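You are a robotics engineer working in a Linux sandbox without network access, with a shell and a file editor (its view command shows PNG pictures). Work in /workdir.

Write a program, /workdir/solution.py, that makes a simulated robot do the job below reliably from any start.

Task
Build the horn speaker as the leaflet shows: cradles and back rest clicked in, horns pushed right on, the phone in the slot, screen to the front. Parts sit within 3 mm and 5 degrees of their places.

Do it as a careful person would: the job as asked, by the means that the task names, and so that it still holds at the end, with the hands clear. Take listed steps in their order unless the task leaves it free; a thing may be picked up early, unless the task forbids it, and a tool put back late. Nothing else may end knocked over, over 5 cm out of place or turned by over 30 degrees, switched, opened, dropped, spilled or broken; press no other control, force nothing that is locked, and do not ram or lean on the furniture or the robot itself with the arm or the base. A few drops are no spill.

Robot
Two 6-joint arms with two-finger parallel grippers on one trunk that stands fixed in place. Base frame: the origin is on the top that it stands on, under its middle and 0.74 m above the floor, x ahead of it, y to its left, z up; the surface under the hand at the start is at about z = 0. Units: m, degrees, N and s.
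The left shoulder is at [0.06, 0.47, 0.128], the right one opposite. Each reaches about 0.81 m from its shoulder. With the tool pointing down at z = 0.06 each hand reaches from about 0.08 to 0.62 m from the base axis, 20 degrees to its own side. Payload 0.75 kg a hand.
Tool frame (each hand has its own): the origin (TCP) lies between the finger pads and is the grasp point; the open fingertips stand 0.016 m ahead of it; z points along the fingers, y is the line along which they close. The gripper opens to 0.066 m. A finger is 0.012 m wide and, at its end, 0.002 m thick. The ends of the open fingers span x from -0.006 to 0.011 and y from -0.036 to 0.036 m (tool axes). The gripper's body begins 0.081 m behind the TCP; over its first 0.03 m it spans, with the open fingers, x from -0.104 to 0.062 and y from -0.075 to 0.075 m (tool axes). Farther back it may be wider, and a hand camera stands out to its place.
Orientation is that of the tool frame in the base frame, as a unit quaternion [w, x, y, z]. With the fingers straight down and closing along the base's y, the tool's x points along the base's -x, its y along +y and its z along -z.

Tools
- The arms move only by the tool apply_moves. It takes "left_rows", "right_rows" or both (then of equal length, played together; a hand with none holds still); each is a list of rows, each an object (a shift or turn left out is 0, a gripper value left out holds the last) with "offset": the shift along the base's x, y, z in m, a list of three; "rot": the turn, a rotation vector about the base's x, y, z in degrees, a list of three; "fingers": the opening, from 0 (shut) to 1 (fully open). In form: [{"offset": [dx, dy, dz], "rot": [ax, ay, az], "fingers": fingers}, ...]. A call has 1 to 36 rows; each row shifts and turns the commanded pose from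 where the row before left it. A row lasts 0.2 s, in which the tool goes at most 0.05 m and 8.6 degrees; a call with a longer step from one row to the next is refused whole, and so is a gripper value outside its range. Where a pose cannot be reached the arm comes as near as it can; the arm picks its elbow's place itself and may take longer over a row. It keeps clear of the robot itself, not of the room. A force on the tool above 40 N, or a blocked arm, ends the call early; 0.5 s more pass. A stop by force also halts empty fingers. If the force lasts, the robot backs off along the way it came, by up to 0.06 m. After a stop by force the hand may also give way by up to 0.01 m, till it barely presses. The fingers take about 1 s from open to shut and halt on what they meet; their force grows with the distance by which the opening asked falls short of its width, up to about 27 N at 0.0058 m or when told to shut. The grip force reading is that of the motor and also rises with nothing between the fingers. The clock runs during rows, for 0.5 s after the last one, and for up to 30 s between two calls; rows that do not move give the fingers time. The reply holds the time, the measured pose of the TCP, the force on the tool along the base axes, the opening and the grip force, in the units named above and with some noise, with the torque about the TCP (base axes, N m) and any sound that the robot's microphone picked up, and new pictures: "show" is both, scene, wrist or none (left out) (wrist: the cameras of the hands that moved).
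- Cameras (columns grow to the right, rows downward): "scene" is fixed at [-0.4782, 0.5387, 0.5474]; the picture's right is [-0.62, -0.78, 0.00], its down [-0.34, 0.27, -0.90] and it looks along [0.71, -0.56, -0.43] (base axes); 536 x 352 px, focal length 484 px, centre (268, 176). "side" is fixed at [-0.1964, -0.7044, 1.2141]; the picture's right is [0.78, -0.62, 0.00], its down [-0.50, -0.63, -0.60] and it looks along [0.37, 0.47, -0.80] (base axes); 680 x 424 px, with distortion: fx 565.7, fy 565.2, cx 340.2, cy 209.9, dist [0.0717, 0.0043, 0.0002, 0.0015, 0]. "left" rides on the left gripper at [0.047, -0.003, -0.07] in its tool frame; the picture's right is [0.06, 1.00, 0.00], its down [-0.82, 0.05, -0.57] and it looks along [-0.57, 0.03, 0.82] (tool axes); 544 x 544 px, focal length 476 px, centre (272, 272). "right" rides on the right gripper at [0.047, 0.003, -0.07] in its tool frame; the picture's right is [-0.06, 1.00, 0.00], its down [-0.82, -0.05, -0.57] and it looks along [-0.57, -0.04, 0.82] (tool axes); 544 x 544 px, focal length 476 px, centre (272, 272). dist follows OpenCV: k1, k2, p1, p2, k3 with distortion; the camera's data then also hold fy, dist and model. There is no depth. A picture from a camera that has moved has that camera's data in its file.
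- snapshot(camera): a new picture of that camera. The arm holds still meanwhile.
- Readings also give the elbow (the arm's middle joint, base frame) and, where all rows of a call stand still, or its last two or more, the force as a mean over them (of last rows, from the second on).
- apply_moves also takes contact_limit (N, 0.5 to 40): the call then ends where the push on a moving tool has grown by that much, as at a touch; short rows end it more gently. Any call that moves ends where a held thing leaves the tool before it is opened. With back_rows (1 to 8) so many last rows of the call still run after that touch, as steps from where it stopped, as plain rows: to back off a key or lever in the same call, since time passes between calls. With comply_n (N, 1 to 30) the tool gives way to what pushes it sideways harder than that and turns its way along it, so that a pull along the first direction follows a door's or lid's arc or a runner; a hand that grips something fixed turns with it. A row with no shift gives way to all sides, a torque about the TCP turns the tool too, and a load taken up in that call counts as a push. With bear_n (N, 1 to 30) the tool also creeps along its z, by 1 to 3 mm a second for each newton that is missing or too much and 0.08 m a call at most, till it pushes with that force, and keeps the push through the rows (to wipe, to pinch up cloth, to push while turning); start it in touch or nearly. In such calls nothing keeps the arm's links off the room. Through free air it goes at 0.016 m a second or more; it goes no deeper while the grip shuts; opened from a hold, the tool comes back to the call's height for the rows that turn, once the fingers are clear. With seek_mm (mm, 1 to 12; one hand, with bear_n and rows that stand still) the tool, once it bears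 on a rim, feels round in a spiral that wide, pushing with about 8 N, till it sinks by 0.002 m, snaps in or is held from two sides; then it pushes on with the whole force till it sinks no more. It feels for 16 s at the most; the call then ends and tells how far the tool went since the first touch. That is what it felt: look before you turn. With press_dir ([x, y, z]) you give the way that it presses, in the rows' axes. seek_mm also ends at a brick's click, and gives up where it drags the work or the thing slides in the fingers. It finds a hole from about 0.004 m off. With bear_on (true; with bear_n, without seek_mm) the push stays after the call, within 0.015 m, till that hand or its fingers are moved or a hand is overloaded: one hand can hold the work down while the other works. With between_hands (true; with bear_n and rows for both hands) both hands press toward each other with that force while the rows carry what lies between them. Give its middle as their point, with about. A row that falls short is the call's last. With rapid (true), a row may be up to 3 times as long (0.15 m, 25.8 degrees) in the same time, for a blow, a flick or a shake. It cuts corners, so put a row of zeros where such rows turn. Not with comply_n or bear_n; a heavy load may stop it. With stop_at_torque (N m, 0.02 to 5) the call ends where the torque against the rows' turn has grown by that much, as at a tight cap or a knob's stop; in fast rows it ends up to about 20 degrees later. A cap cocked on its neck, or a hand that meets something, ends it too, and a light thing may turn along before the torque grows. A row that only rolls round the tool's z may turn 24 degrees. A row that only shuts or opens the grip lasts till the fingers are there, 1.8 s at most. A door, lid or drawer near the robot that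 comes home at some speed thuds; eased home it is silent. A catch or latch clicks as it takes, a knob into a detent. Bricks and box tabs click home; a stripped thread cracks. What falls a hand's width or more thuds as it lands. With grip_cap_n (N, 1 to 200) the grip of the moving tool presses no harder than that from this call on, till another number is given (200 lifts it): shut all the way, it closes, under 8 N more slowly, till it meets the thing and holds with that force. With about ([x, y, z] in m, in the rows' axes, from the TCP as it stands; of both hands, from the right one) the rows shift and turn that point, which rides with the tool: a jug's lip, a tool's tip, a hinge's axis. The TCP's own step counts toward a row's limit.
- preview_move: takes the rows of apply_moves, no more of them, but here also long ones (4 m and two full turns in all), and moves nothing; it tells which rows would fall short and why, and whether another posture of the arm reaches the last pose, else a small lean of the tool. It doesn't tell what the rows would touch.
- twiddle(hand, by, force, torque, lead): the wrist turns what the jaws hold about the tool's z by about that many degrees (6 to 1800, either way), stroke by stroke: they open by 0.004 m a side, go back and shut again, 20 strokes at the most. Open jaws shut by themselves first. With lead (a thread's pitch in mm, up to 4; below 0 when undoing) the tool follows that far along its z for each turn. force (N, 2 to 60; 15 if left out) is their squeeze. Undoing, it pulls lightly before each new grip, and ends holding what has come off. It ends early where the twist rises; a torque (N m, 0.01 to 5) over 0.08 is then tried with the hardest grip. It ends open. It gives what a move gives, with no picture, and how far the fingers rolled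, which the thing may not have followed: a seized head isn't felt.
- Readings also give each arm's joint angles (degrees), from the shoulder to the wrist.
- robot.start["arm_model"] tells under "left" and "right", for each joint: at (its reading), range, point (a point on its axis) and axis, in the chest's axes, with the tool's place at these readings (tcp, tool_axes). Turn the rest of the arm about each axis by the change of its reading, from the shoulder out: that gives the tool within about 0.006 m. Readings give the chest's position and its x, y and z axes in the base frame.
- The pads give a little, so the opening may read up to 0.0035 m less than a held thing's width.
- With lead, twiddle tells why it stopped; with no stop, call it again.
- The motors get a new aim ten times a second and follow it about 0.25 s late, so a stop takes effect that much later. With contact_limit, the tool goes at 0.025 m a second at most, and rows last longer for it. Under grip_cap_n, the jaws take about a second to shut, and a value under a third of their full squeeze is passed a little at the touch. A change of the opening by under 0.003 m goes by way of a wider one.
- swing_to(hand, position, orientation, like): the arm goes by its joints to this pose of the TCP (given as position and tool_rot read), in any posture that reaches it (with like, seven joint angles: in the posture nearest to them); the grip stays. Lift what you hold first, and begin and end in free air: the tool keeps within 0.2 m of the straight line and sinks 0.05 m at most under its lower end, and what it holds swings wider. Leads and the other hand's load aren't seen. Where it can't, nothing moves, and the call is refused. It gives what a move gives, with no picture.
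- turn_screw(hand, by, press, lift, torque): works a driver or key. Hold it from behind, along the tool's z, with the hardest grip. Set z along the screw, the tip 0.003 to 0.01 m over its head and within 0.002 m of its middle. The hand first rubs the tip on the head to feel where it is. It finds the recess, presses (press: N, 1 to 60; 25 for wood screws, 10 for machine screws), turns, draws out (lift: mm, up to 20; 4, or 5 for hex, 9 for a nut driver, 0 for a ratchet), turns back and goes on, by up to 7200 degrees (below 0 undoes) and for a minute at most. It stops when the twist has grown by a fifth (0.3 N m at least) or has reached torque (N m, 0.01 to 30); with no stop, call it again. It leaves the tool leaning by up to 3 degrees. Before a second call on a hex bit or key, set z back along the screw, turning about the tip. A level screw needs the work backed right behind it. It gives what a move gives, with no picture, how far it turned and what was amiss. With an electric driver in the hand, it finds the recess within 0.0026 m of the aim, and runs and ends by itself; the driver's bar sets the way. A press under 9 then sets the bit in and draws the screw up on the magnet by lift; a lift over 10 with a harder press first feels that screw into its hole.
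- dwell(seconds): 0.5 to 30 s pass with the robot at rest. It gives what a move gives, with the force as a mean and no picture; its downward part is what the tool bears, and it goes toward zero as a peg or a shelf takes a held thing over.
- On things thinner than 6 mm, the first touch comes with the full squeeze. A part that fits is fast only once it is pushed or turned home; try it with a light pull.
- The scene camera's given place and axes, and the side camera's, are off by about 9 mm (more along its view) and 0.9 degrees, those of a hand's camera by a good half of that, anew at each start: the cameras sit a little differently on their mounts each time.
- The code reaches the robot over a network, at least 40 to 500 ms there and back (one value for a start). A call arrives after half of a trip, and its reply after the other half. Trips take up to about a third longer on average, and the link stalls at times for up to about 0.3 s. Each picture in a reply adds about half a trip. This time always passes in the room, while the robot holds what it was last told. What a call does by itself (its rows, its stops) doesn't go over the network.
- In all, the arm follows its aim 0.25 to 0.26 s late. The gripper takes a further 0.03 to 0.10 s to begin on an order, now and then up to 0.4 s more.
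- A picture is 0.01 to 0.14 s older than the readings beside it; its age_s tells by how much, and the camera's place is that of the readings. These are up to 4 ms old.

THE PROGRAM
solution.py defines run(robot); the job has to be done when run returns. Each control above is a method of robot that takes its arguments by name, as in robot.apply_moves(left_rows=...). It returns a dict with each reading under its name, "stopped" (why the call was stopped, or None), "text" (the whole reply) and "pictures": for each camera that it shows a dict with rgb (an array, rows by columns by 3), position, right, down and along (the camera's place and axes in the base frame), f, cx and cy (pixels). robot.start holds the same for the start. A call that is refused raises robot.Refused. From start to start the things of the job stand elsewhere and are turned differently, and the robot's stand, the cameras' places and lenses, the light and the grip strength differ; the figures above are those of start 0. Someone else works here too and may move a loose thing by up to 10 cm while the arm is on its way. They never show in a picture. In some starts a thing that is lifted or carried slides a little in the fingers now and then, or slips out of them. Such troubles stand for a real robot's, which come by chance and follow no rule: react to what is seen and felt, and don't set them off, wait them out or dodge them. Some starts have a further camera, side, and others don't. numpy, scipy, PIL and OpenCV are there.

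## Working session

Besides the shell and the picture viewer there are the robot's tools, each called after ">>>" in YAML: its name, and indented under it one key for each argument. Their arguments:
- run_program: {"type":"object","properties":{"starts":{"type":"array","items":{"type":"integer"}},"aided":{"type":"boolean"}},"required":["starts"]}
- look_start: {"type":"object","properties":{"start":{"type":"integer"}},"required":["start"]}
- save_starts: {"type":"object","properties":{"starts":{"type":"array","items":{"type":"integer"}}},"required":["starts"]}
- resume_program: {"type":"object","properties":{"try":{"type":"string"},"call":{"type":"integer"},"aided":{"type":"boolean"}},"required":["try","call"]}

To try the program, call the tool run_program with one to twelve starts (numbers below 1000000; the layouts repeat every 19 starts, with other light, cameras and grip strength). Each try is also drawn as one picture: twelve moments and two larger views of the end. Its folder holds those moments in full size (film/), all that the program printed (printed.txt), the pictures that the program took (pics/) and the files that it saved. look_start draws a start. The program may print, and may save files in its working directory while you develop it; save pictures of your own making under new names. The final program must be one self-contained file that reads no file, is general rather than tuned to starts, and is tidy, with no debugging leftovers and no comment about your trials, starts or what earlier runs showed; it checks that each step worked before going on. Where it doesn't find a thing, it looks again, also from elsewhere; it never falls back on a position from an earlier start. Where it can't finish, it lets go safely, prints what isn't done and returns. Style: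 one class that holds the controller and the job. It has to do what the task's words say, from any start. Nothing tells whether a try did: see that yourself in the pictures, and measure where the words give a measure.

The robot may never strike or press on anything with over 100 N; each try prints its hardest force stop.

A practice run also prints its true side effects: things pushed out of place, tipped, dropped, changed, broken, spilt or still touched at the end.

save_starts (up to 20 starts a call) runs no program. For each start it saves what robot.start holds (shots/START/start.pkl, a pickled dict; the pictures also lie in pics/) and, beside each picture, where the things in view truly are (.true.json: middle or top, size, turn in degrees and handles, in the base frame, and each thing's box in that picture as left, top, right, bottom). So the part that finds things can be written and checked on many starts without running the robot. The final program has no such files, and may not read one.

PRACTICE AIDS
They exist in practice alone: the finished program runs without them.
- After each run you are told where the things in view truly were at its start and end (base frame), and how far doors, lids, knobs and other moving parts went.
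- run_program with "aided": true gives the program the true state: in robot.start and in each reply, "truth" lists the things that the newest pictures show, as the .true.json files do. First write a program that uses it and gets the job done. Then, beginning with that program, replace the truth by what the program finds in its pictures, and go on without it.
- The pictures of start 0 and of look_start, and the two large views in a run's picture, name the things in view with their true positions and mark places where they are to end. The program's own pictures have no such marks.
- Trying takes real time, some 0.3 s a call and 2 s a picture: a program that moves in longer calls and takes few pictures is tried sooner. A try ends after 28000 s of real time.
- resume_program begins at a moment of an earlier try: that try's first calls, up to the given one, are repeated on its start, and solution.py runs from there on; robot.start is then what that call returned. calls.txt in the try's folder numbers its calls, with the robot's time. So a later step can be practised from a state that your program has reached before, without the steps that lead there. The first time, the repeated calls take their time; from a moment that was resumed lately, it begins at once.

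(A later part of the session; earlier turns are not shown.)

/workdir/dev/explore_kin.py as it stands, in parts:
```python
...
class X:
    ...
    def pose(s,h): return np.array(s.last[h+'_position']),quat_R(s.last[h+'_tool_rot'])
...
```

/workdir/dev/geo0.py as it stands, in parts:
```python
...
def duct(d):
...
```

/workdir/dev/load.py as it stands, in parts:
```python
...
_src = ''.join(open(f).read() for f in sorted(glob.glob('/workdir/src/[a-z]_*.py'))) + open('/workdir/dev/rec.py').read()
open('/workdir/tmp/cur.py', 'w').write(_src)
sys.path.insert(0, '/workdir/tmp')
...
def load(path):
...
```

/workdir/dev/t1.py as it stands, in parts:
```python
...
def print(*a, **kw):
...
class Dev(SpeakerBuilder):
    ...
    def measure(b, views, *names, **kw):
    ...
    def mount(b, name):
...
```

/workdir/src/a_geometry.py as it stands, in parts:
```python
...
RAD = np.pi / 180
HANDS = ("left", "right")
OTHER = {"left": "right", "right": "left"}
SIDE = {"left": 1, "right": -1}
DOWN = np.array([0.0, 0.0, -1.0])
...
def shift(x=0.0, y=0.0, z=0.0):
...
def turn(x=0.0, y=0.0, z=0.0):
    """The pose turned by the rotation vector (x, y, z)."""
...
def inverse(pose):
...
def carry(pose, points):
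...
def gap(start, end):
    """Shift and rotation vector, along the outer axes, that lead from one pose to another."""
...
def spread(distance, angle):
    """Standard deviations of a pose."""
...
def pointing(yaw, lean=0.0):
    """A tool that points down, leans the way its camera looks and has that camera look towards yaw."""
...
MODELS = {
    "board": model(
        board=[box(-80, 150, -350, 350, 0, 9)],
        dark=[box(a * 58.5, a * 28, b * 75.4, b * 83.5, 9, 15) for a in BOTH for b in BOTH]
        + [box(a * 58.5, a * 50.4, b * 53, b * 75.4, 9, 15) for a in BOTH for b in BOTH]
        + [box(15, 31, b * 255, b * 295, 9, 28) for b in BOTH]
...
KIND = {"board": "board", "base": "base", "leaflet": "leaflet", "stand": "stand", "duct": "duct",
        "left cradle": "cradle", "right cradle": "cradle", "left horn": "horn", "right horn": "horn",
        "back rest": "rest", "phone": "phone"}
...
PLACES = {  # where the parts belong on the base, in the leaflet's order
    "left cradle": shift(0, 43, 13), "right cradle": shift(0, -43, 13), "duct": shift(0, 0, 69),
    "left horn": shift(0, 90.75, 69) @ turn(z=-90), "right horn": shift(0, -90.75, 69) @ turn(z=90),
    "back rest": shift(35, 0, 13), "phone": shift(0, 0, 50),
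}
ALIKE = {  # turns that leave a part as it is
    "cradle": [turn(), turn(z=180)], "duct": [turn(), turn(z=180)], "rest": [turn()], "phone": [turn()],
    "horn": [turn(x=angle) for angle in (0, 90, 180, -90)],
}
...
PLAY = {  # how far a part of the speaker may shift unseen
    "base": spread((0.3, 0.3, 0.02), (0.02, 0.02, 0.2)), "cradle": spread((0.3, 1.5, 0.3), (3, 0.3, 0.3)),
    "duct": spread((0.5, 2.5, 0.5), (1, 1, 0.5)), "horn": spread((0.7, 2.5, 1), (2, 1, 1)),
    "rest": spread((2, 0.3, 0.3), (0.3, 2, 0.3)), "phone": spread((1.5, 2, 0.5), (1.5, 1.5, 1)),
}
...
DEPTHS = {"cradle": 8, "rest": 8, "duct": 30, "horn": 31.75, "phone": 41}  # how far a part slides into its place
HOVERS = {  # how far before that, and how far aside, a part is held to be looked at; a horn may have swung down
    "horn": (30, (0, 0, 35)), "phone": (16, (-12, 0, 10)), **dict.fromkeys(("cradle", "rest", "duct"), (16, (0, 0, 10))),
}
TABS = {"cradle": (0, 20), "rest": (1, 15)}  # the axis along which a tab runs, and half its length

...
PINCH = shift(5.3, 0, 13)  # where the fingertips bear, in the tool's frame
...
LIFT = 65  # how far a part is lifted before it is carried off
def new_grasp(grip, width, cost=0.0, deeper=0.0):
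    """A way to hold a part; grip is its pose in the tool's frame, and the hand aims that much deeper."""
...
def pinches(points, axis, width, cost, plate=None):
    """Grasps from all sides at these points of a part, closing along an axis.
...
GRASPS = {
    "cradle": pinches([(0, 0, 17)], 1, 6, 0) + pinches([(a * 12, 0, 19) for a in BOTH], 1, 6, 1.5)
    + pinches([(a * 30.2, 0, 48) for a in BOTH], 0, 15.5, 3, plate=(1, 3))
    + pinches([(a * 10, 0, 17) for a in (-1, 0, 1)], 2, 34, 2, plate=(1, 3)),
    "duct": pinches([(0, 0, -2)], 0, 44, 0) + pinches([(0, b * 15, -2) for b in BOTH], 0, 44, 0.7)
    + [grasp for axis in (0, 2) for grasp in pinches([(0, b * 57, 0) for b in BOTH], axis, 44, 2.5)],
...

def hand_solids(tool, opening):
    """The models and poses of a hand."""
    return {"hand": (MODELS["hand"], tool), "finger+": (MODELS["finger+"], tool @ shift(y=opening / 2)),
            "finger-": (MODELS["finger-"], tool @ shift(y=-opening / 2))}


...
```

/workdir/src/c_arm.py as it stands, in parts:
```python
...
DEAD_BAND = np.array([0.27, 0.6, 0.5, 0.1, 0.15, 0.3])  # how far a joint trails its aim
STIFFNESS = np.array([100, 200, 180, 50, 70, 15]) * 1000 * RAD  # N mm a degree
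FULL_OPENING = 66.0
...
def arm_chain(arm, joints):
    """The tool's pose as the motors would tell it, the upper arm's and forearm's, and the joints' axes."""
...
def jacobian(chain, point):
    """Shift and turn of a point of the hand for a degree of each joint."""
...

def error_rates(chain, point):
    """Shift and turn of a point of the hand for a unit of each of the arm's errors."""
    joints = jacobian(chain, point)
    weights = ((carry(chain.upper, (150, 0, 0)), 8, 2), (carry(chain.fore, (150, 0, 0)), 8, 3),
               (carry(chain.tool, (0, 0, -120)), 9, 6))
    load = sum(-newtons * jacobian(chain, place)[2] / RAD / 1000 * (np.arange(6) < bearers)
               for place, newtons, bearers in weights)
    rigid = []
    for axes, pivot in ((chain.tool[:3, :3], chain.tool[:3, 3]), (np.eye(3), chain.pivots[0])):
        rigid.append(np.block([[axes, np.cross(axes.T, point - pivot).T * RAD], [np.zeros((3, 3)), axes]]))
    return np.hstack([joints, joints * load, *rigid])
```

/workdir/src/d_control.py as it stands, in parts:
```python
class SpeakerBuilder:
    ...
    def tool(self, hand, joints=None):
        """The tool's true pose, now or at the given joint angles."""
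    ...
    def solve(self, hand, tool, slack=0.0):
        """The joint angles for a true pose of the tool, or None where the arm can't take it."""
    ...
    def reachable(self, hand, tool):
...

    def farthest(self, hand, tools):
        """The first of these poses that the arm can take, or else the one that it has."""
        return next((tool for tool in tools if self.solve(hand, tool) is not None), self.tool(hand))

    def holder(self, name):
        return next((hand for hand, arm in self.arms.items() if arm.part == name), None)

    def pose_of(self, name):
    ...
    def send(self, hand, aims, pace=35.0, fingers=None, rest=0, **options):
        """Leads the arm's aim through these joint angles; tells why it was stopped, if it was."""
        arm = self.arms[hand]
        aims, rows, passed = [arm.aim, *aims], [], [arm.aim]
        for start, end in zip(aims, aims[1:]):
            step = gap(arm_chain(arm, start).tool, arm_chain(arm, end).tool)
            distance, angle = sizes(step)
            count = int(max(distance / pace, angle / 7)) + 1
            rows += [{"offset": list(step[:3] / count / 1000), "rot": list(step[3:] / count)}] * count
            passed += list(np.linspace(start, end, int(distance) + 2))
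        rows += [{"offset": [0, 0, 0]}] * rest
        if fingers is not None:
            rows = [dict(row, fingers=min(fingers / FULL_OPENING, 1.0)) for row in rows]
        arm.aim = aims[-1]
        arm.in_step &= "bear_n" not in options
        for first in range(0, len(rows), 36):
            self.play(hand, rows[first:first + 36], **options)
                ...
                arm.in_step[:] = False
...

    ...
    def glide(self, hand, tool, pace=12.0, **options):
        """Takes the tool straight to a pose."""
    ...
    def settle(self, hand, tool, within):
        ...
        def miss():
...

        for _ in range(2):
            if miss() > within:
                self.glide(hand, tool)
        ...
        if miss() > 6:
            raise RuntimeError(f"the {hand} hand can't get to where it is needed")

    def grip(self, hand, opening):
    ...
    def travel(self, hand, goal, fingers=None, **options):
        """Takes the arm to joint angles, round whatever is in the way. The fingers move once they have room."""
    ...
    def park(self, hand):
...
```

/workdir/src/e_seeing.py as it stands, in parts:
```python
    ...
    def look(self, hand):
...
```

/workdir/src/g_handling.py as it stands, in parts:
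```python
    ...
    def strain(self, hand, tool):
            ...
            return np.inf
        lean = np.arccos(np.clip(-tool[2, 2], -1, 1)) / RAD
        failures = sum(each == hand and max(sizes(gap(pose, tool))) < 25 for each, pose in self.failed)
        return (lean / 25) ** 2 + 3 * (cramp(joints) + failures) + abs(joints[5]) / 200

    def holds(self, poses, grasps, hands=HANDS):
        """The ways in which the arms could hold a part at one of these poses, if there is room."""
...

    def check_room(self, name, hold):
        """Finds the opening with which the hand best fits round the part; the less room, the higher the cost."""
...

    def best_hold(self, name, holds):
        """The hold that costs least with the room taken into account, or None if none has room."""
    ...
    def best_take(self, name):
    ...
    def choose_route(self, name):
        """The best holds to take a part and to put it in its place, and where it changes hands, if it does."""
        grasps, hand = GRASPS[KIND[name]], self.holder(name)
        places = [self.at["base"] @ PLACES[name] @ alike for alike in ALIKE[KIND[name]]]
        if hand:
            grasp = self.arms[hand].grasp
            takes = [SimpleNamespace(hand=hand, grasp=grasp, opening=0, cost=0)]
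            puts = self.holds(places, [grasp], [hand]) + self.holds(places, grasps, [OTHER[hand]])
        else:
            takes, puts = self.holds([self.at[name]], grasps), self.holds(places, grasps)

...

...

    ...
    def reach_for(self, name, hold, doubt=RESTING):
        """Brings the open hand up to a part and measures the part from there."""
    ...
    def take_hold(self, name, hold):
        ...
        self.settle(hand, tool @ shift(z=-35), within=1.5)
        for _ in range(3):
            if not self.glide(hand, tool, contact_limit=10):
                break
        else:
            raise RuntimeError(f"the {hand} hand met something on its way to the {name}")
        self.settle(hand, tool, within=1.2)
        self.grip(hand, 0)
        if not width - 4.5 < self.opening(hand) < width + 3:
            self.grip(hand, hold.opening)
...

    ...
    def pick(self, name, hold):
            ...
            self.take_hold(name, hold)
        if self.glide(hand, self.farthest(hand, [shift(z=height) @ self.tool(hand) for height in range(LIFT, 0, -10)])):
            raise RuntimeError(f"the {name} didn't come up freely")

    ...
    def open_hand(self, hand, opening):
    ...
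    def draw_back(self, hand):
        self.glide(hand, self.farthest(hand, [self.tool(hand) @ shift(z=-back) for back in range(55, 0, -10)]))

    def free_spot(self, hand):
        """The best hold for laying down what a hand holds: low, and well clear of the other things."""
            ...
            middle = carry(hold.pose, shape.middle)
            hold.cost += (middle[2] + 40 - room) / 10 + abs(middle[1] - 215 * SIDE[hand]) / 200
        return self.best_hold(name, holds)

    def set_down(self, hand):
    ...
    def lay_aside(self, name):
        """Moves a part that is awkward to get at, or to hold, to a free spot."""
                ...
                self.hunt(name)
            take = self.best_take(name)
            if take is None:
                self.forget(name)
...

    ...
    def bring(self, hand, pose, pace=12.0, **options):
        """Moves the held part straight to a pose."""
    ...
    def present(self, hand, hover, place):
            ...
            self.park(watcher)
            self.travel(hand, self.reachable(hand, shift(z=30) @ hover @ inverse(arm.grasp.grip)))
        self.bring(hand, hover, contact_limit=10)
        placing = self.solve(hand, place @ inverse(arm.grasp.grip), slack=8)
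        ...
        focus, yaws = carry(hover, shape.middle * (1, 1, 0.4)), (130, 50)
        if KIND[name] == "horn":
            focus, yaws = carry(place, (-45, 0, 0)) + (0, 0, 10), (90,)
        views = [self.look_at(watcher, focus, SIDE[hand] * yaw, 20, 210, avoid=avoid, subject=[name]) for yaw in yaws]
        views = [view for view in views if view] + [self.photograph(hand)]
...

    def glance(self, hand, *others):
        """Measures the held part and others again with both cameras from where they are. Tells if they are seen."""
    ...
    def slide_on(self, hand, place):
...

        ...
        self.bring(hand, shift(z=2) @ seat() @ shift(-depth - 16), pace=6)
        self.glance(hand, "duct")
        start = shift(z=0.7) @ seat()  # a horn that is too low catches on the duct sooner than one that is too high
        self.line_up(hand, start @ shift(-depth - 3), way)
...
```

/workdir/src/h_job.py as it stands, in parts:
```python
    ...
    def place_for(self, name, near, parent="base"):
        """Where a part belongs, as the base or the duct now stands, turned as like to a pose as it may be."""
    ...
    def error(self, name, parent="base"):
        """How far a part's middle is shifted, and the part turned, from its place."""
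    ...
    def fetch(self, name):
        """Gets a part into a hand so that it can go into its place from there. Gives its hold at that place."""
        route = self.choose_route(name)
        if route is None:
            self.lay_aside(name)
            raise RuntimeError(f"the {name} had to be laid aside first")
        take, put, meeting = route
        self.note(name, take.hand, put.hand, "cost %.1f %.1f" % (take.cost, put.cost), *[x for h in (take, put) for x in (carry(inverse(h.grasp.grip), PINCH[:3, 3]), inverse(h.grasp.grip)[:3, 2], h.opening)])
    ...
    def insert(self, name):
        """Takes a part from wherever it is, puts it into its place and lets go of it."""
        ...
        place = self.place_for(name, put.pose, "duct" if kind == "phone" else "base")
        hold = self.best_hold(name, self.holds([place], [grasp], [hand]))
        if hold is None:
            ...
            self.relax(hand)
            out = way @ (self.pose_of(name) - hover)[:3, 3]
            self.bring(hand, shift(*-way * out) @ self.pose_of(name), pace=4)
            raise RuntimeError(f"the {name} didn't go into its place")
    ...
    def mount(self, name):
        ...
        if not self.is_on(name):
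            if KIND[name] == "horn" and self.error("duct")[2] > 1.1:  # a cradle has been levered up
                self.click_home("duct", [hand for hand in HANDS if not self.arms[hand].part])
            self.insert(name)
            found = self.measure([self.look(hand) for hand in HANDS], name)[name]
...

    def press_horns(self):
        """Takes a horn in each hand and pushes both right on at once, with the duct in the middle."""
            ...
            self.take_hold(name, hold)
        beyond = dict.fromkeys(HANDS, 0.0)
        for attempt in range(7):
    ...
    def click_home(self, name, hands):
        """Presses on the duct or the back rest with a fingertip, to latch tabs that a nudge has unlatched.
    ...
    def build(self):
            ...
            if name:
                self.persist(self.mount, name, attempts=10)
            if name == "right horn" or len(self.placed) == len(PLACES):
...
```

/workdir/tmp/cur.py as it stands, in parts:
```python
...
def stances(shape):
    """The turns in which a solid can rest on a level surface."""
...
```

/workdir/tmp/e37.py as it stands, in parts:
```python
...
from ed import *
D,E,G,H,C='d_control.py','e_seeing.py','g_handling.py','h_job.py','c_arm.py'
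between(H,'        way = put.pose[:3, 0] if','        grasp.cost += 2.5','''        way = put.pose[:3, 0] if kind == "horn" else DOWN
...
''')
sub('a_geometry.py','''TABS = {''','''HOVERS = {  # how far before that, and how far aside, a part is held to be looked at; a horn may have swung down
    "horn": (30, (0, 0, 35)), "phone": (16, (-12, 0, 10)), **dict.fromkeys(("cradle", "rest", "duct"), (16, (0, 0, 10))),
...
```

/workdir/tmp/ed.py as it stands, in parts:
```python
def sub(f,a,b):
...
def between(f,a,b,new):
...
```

```bash
cd /workdir; cat > tmp/e38.py <<'EOF'
import sys; sys.path.insert(0,'/workdir/tmp')
from ed import *
A,D,E,G,H,C='a_geometry.py','d_control.py','e_seeing.py','g_handling.py','h_job.py','c_arm.py'
# sag feed-forward
between(C,'def error_rates(','    rigid = []','''def joint_loads(chain):
    """The torques, in N m, that the arm's own weight puts on its joints."""
    weights = ((carry(chain.upper, (150, 0, 0)), 8, 2), (carry(chain.fore, (150, 0, 0)), 8, 3),
               (carry(chain.tool, (0, 0, -120)), 9, 6))
    return sum(-newtons * jacobian(chain, place)[2] / RAD / 1000 * (np.arange(6) < bearers)
               for place, newtons, bearers in weights)


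def command_for(arm, aim):
    """The tool's pose to ask for, so that the arm sags to these joint angles."""
    return arm_chain(arm, aim - SAG * joint_loads(arm_chain(arm, aim))).tool


def error_rates(chain, point):
    """Shift and turn of a point of the hand for a unit of each of the arm's errors."""
    joints = jacobian(chain, point)
''')
sub(C,'joints * load,','joints * joint_loads(chain),')
sub(C,'STIFFNESS =','SAG = np.array([0, 0.185, 0, 0, 0, 0])  # degrees for each N m\nSTIFFNESS =')
sub(D,'step = gap(arm_chain(arm, start).tool, arm_chain(arm, end).tool)','step = gap(command_for(arm, start), command_for(arm, end))')
between(D,'''        for _ in range(2):
            if miss() > within:''','            raise RuntimeError(f"the {hand} hand can\'t get to where it is needed")','''        for allowed in (within, within, 2 * within, 2.5 * within, 3 * within):
            if miss() > allowed:
                self.glide(hand, tool)
        if miss() > 6 * within:
''')
between(D,'    def farthest(','    def holder(','''    def farthest(self, hand, tools):
        """The first of these poses that the arm can take, or else the last one."""
        return next((tool for tool in tools if self.solve(hand, tool) is not None), tools[-1])

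''')
sub(G,'range(LIFT, 0, -10)','range(LIFT, 30, -10)')
sub(G,'range(55, 0, -10)','range(55, -1, -11)')
sub(G,'''            self.travel(hand, self.reachable(hand, shift(z=30) @ hover @ inverse(arm.grasp.grip)))
''','''            above = [shift(z=height) @ hover @ inverse(arm.grasp.grip) for height in (30, 20, 10)]
            self.travel(hand, self.reachable(hand, self.farthest(hand, above)))
''')
sub(A,'pinches([(0, 0, 17)], 1, 6, 0) + pinches([(a * 12, 0, 19)','pinches([(0, 0, 19)], 1, 6, 0) + pinches([(a * 12, 0, 20)')
between(A,'HOVERS = {','TABS = {','''HOVERS = {  # how far before that a part is held to be looked at, and how far aside; a horn needs room to swing
    "horn": (80, (0, 0, 50)), "phone": (16, (-12, 0, 10)),
    **dict.fromkeys(("cradle", "rest", "duct"), (16, (0, 0, 10))),
}
''')
# horns go on from their own side
sub(G,'''    def check_room(self''','''    def puts(self, name, grasps, hands=HANDS):
        """The holds for putting a part into its place. A horn goes on from its own side, with the camera behind it."""
        if KIND[name] == "horn":
            hands = [hand for hand in hands if name.startswith(hand)]
            grasps = [grasp for grasp in grasps if grasp.grip[:3, 0] @ self.arms["left"].mount[:3, 2] > 0.2]
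        return self.holds([self.at["base"] @ PLACES[name] @ alike for alike in ALIKE[KIND[name]]], grasps, hands)

    def check_room(self''')
sub(G,'''        places = [self.at["base"] @ PLACES[name] @ alike for alike in ALIKE[KIND[name]]]
        if hand:''','''        if hand:''')
sub(G,'puts = self.holds(places, [grasp], [hand]) + self.holds(places, grasps, [OTHER[hand]])','puts = self.puts(name, [grasp], [hand]) + self.puts(name, grasps, [OTHER[hand]])')
sub(G,'self.holds([self.at[name]], grasps), self.holds(places, grasps)','self.holds([self.at[name]], grasps), self.puts(name, grasps)')
# laying aside prefers a handy stance
sub(G,'''            hold.cost += (middle[2] + 40 - room) / 10 + abs(middle[1] - 215 * SIDE[hand]) / 200
''','''            hold.cost += (middle[2] + 40 - room) / 10 + abs(middle[1] - 215 * SIDE[hand]) / 200
            hold.cost += unhandy(name, hold.pose)
''')
sub(G,'''            take = self.best_take(name)
            if take is None:''','''            takes, rests = self.holds([self.at[name]], GRASPS[KIND[name]]), stances(MODELS[KIND[name]])
            for take in takes:
                take.cost += min(slant(rest @ take.grasp.grip[2, :3]) + unhandy(name, rest) for rest in rests)
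            take = self.best_hold(name, takes)
            if take is None:''')
sub(G,'''        lean = np.arccos(np.clip(-tool[2, 2], -1, 1)) / RAD
''','')
sub(G,'return (lean / 25) ** 2 + 3','return slant(tool[:3, 2]) + 3')
sub(A,'def hand_solids(','''def slant(direction):
    """The cost of having the tool point this way instead of down."""
    return (np.arccos(np.clip(direction @ DOWN, -1, 1)) / RAD / 25) ** 2


def unhandy(name, pose):
    """The cost of laying a part down like this: a horn that stands on end can't be taken so as to go on the duct."""
    return 12 * (KIND[name] == "horn" and abs(pose[2, 0]) > 0.7)


def hand_solids(''')
sub(H,'''        route = self.choose_route(name)
        if route is None:
            self.lay_aside(name)
            raise RuntimeError(f"the {name} had to be laid aside first")
''','''        for _ in range(3):
            route = self.choose_route(name)
            if route:
                break
            self.lay_aside(name)
        else:
            raise RuntimeError(f"the {name} can't be held so that it goes into its place")
''')
sub(H,'hold = self.best_hold(name, self.holds([place], [grasp], [hand]))','hold = self.best_hold(name, self.puts(name, [grasp], [hand]))')
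sub(H,'''            out = way @ (self.pose_of(name) - hover)[:3, 3]
''','''            out = way @ (self.pose_of(name) - place)[:3, 3] + DEPTHS[kind] + 16
''')
# a tipped duct
between(H,'    def press_horns(self):','        beyond = dict','''    def take_horn(self, hand, doubt):
        """Takes hold of the horn on a hand's side of the duct, leaning away from the other hand."""
        name = hand + " horn"
        upright = inverse(self.at["base"] @ PLACES[name]) @ self.place_for(name, self.at[name])
        grasp = new_grasp(PINCH @ inverse(shift(25, 0, 6) @ pointing(0, 28)) @ upright, 50)
        hold = SimpleNamespace(hand=hand, grasp=grasp, opening=FULL_OPENING)
        self.reach_for(name, hold, doubt)
        self.take_hold(name, hold)

    def level_duct(self):
        """Makes the duct lie right in its cradles; a lone horn can tip it, and a push can lever a cradle up."""
        for hand in HANDS:
            name = hand + " horn"
            if name in self.placed and self.error("duct")[2] > 3:
                self.park(OTHER[hand])
                self.at[name] = self.place_for(name, self.at[name], "duct")
                self.take_horn(hand, spread((1, 4, 2), (3, 1, 1)))
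                self.bring(hand, self.place_for(name, self.pose_of(name)), pace=2)
                self.open_hand(hand, FULL_OPENING)
                self.draw_back(hand)
                self.at["duct"] = self.place_for("duct", self.at["duct"])
                self.measure([self.look(hand)], "duct")
        if self.error("duct")[2] > 1.1:
            self.click_home("duct", [hand for hand in HANDS if not self.arms[hand].part])

    def press_horns(self):
        """Takes a horn in each hand and pushes both right on at once, with the duct in the middle."""
        for hand in HANDS:
            self.park(hand)
        for hand in HANDS:
            self.take_horn(hand, PLAY["horn"])
''')
between(H,'''            if KIND[name] == "horn" and self.error''','            self.insert(name)','''            if KIND[name] == "horn":
                self.level_duct()
''')
sub(H,'attempts=10','attempts=14')
sub(G,'''        self.glance(hand, "duct")
        start = shift''','''        if not self.glance(hand, "duct") or self.error("duct")[2] > 3:
            return False
        start = shift''')
EOF
python3 tmp/e38.py; ./build.sh dev/rec.py dev/t1.py; cat > tmp/r36.py <<'EOF'
import sys; sys.path.insert(0,'/workdir/dev')
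from load import *
def desc(h): return h and '%s %.1f %s %s %s at %s axis %s'%(h.hand[0],h.cost,carry(inverse(h.grasp.grip), PINCH[:3, 3]).round(0), inverse(h.grasp.grip)[:3, 2].round(2),h.opening,h.pose[:3,3].round(),h.pose[:3,0].round(1))
def sim(b,name):
    for k in range(4):
        t=time.time(); r=b.choose_route(name)
        if r: print('  route',desc(r[0]) if hasattr(r[0],'pose') else 'held','|',desc(r[1]),r[2] is not None,'%.0f s'%(time.time()-t)); return
        if not b.holder(name):
            takes, rests = b.holds([b.at[name]], GRASPS[KIND[name]]), stances(MODELS[KIND[name]])
            for take in takes: take.cost += min(slant(rest @ take.grasp.grip[2, :3]) + unhandy(name, rest) for rest in rests)
            take=b.best_hold(name,takes); print('  take',desc(take))
            if not take: return
            b.at.pop(name); a=b.arms[take.hand]; a.part=name; a.grasp=new_grasp(take.grasp.grip,take.grasp.width)
        hand=b.holder(name); h=b.free_spot(hand); print('  lay',desc(h),'%.0f s'%(time.time()-t))
        b.arms[hand].part=None; b.at[name]=shift(z=-2)@h.pose
for run,ck,name in (('035_start39','07','right horn'),('034_start28','06','right horn'),('035_start30','05','left horn')):
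    b,_=load(glob.glob(f'runs/{run}/ck_{ck}*')[0]); print(run)
    if name not in b.at and not b.holder(name): b.at[name]=shift(-18,122,53.5)@turn(y=-90)
    sim(b,name)
EOF
python3 tmp/r36.py
```

```text
035_start39
  lay r 26.6 [42.  0.  6.] [-0.87  0.    0.49] 66.0 at [ -20. -215.   56.] axis [-0.  0.  1.] 1 s
  route l 2.6 [26.  0.  0.] [-0.87  0.    0.5 ] 66.0 at [ -20. -215.   54.] axis [-0.  0.  1.] | r 2.0 [26. -0.  0.] [ 0.17 -0.98  0.  ] 66.0 at [ -1. -91.  69.] axis [0. 1. 0.] True 1 s
034_start28
  lay r 17.6 [41.  0.  7.] [-0.99  0.01  0.12] 66.0 at [-130. -215.   47.] axis [0. 0. 1.] 0 s
  route r 9.2 [26.  0.  0.] [-0.34 -0.94  0.  ] 66.0 at [-130. -215.   45.] axis [0. 0. 1.] | r 3.4 [26.  0.  0.] [-0.34 -0.94  0.  ] 58.0 at [ -0. -91.  69.] axis [-0.  1. -0.] False 1 s
035_start30
  route r 0.2 [26. -0.  0.] [-0.98  0.17  0.  ] 66.0 at [-18. 122.  54.] axis [0. 0. 1.] | l 1.6 [26.  0.  0.] [ 0.  0. -1.] 66.0 at [-0. 91. 69.] axis [-0. -1.  0.] True 1 s
```

```bash
cd /workdir && ls && wc -l src/*.py solution.py && cat build.sh
```

```text
build.sh
dev
notes.txt
pics
runs
shots
solution.py
src
start0
tmp
tools_view.py
   346 src/a_geometry.py
   254 src/b_vision.py
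    74 src/c_arm.py
   311 src/d_control.py
   298 src/e_seeing.py
   132 src/f_finding.py
   426 src/g_handling.py
   283 src/h_job.py
  2203 solution.py
  4327 total
#!/bin/bash
cd /workdir; cat src/[a-z]_*.py > solution.py
for t in "$@"; do cat $t >> solution.py; done
python3 -c "compile(open('solution.py').read(),'solution.py','exec')"
```

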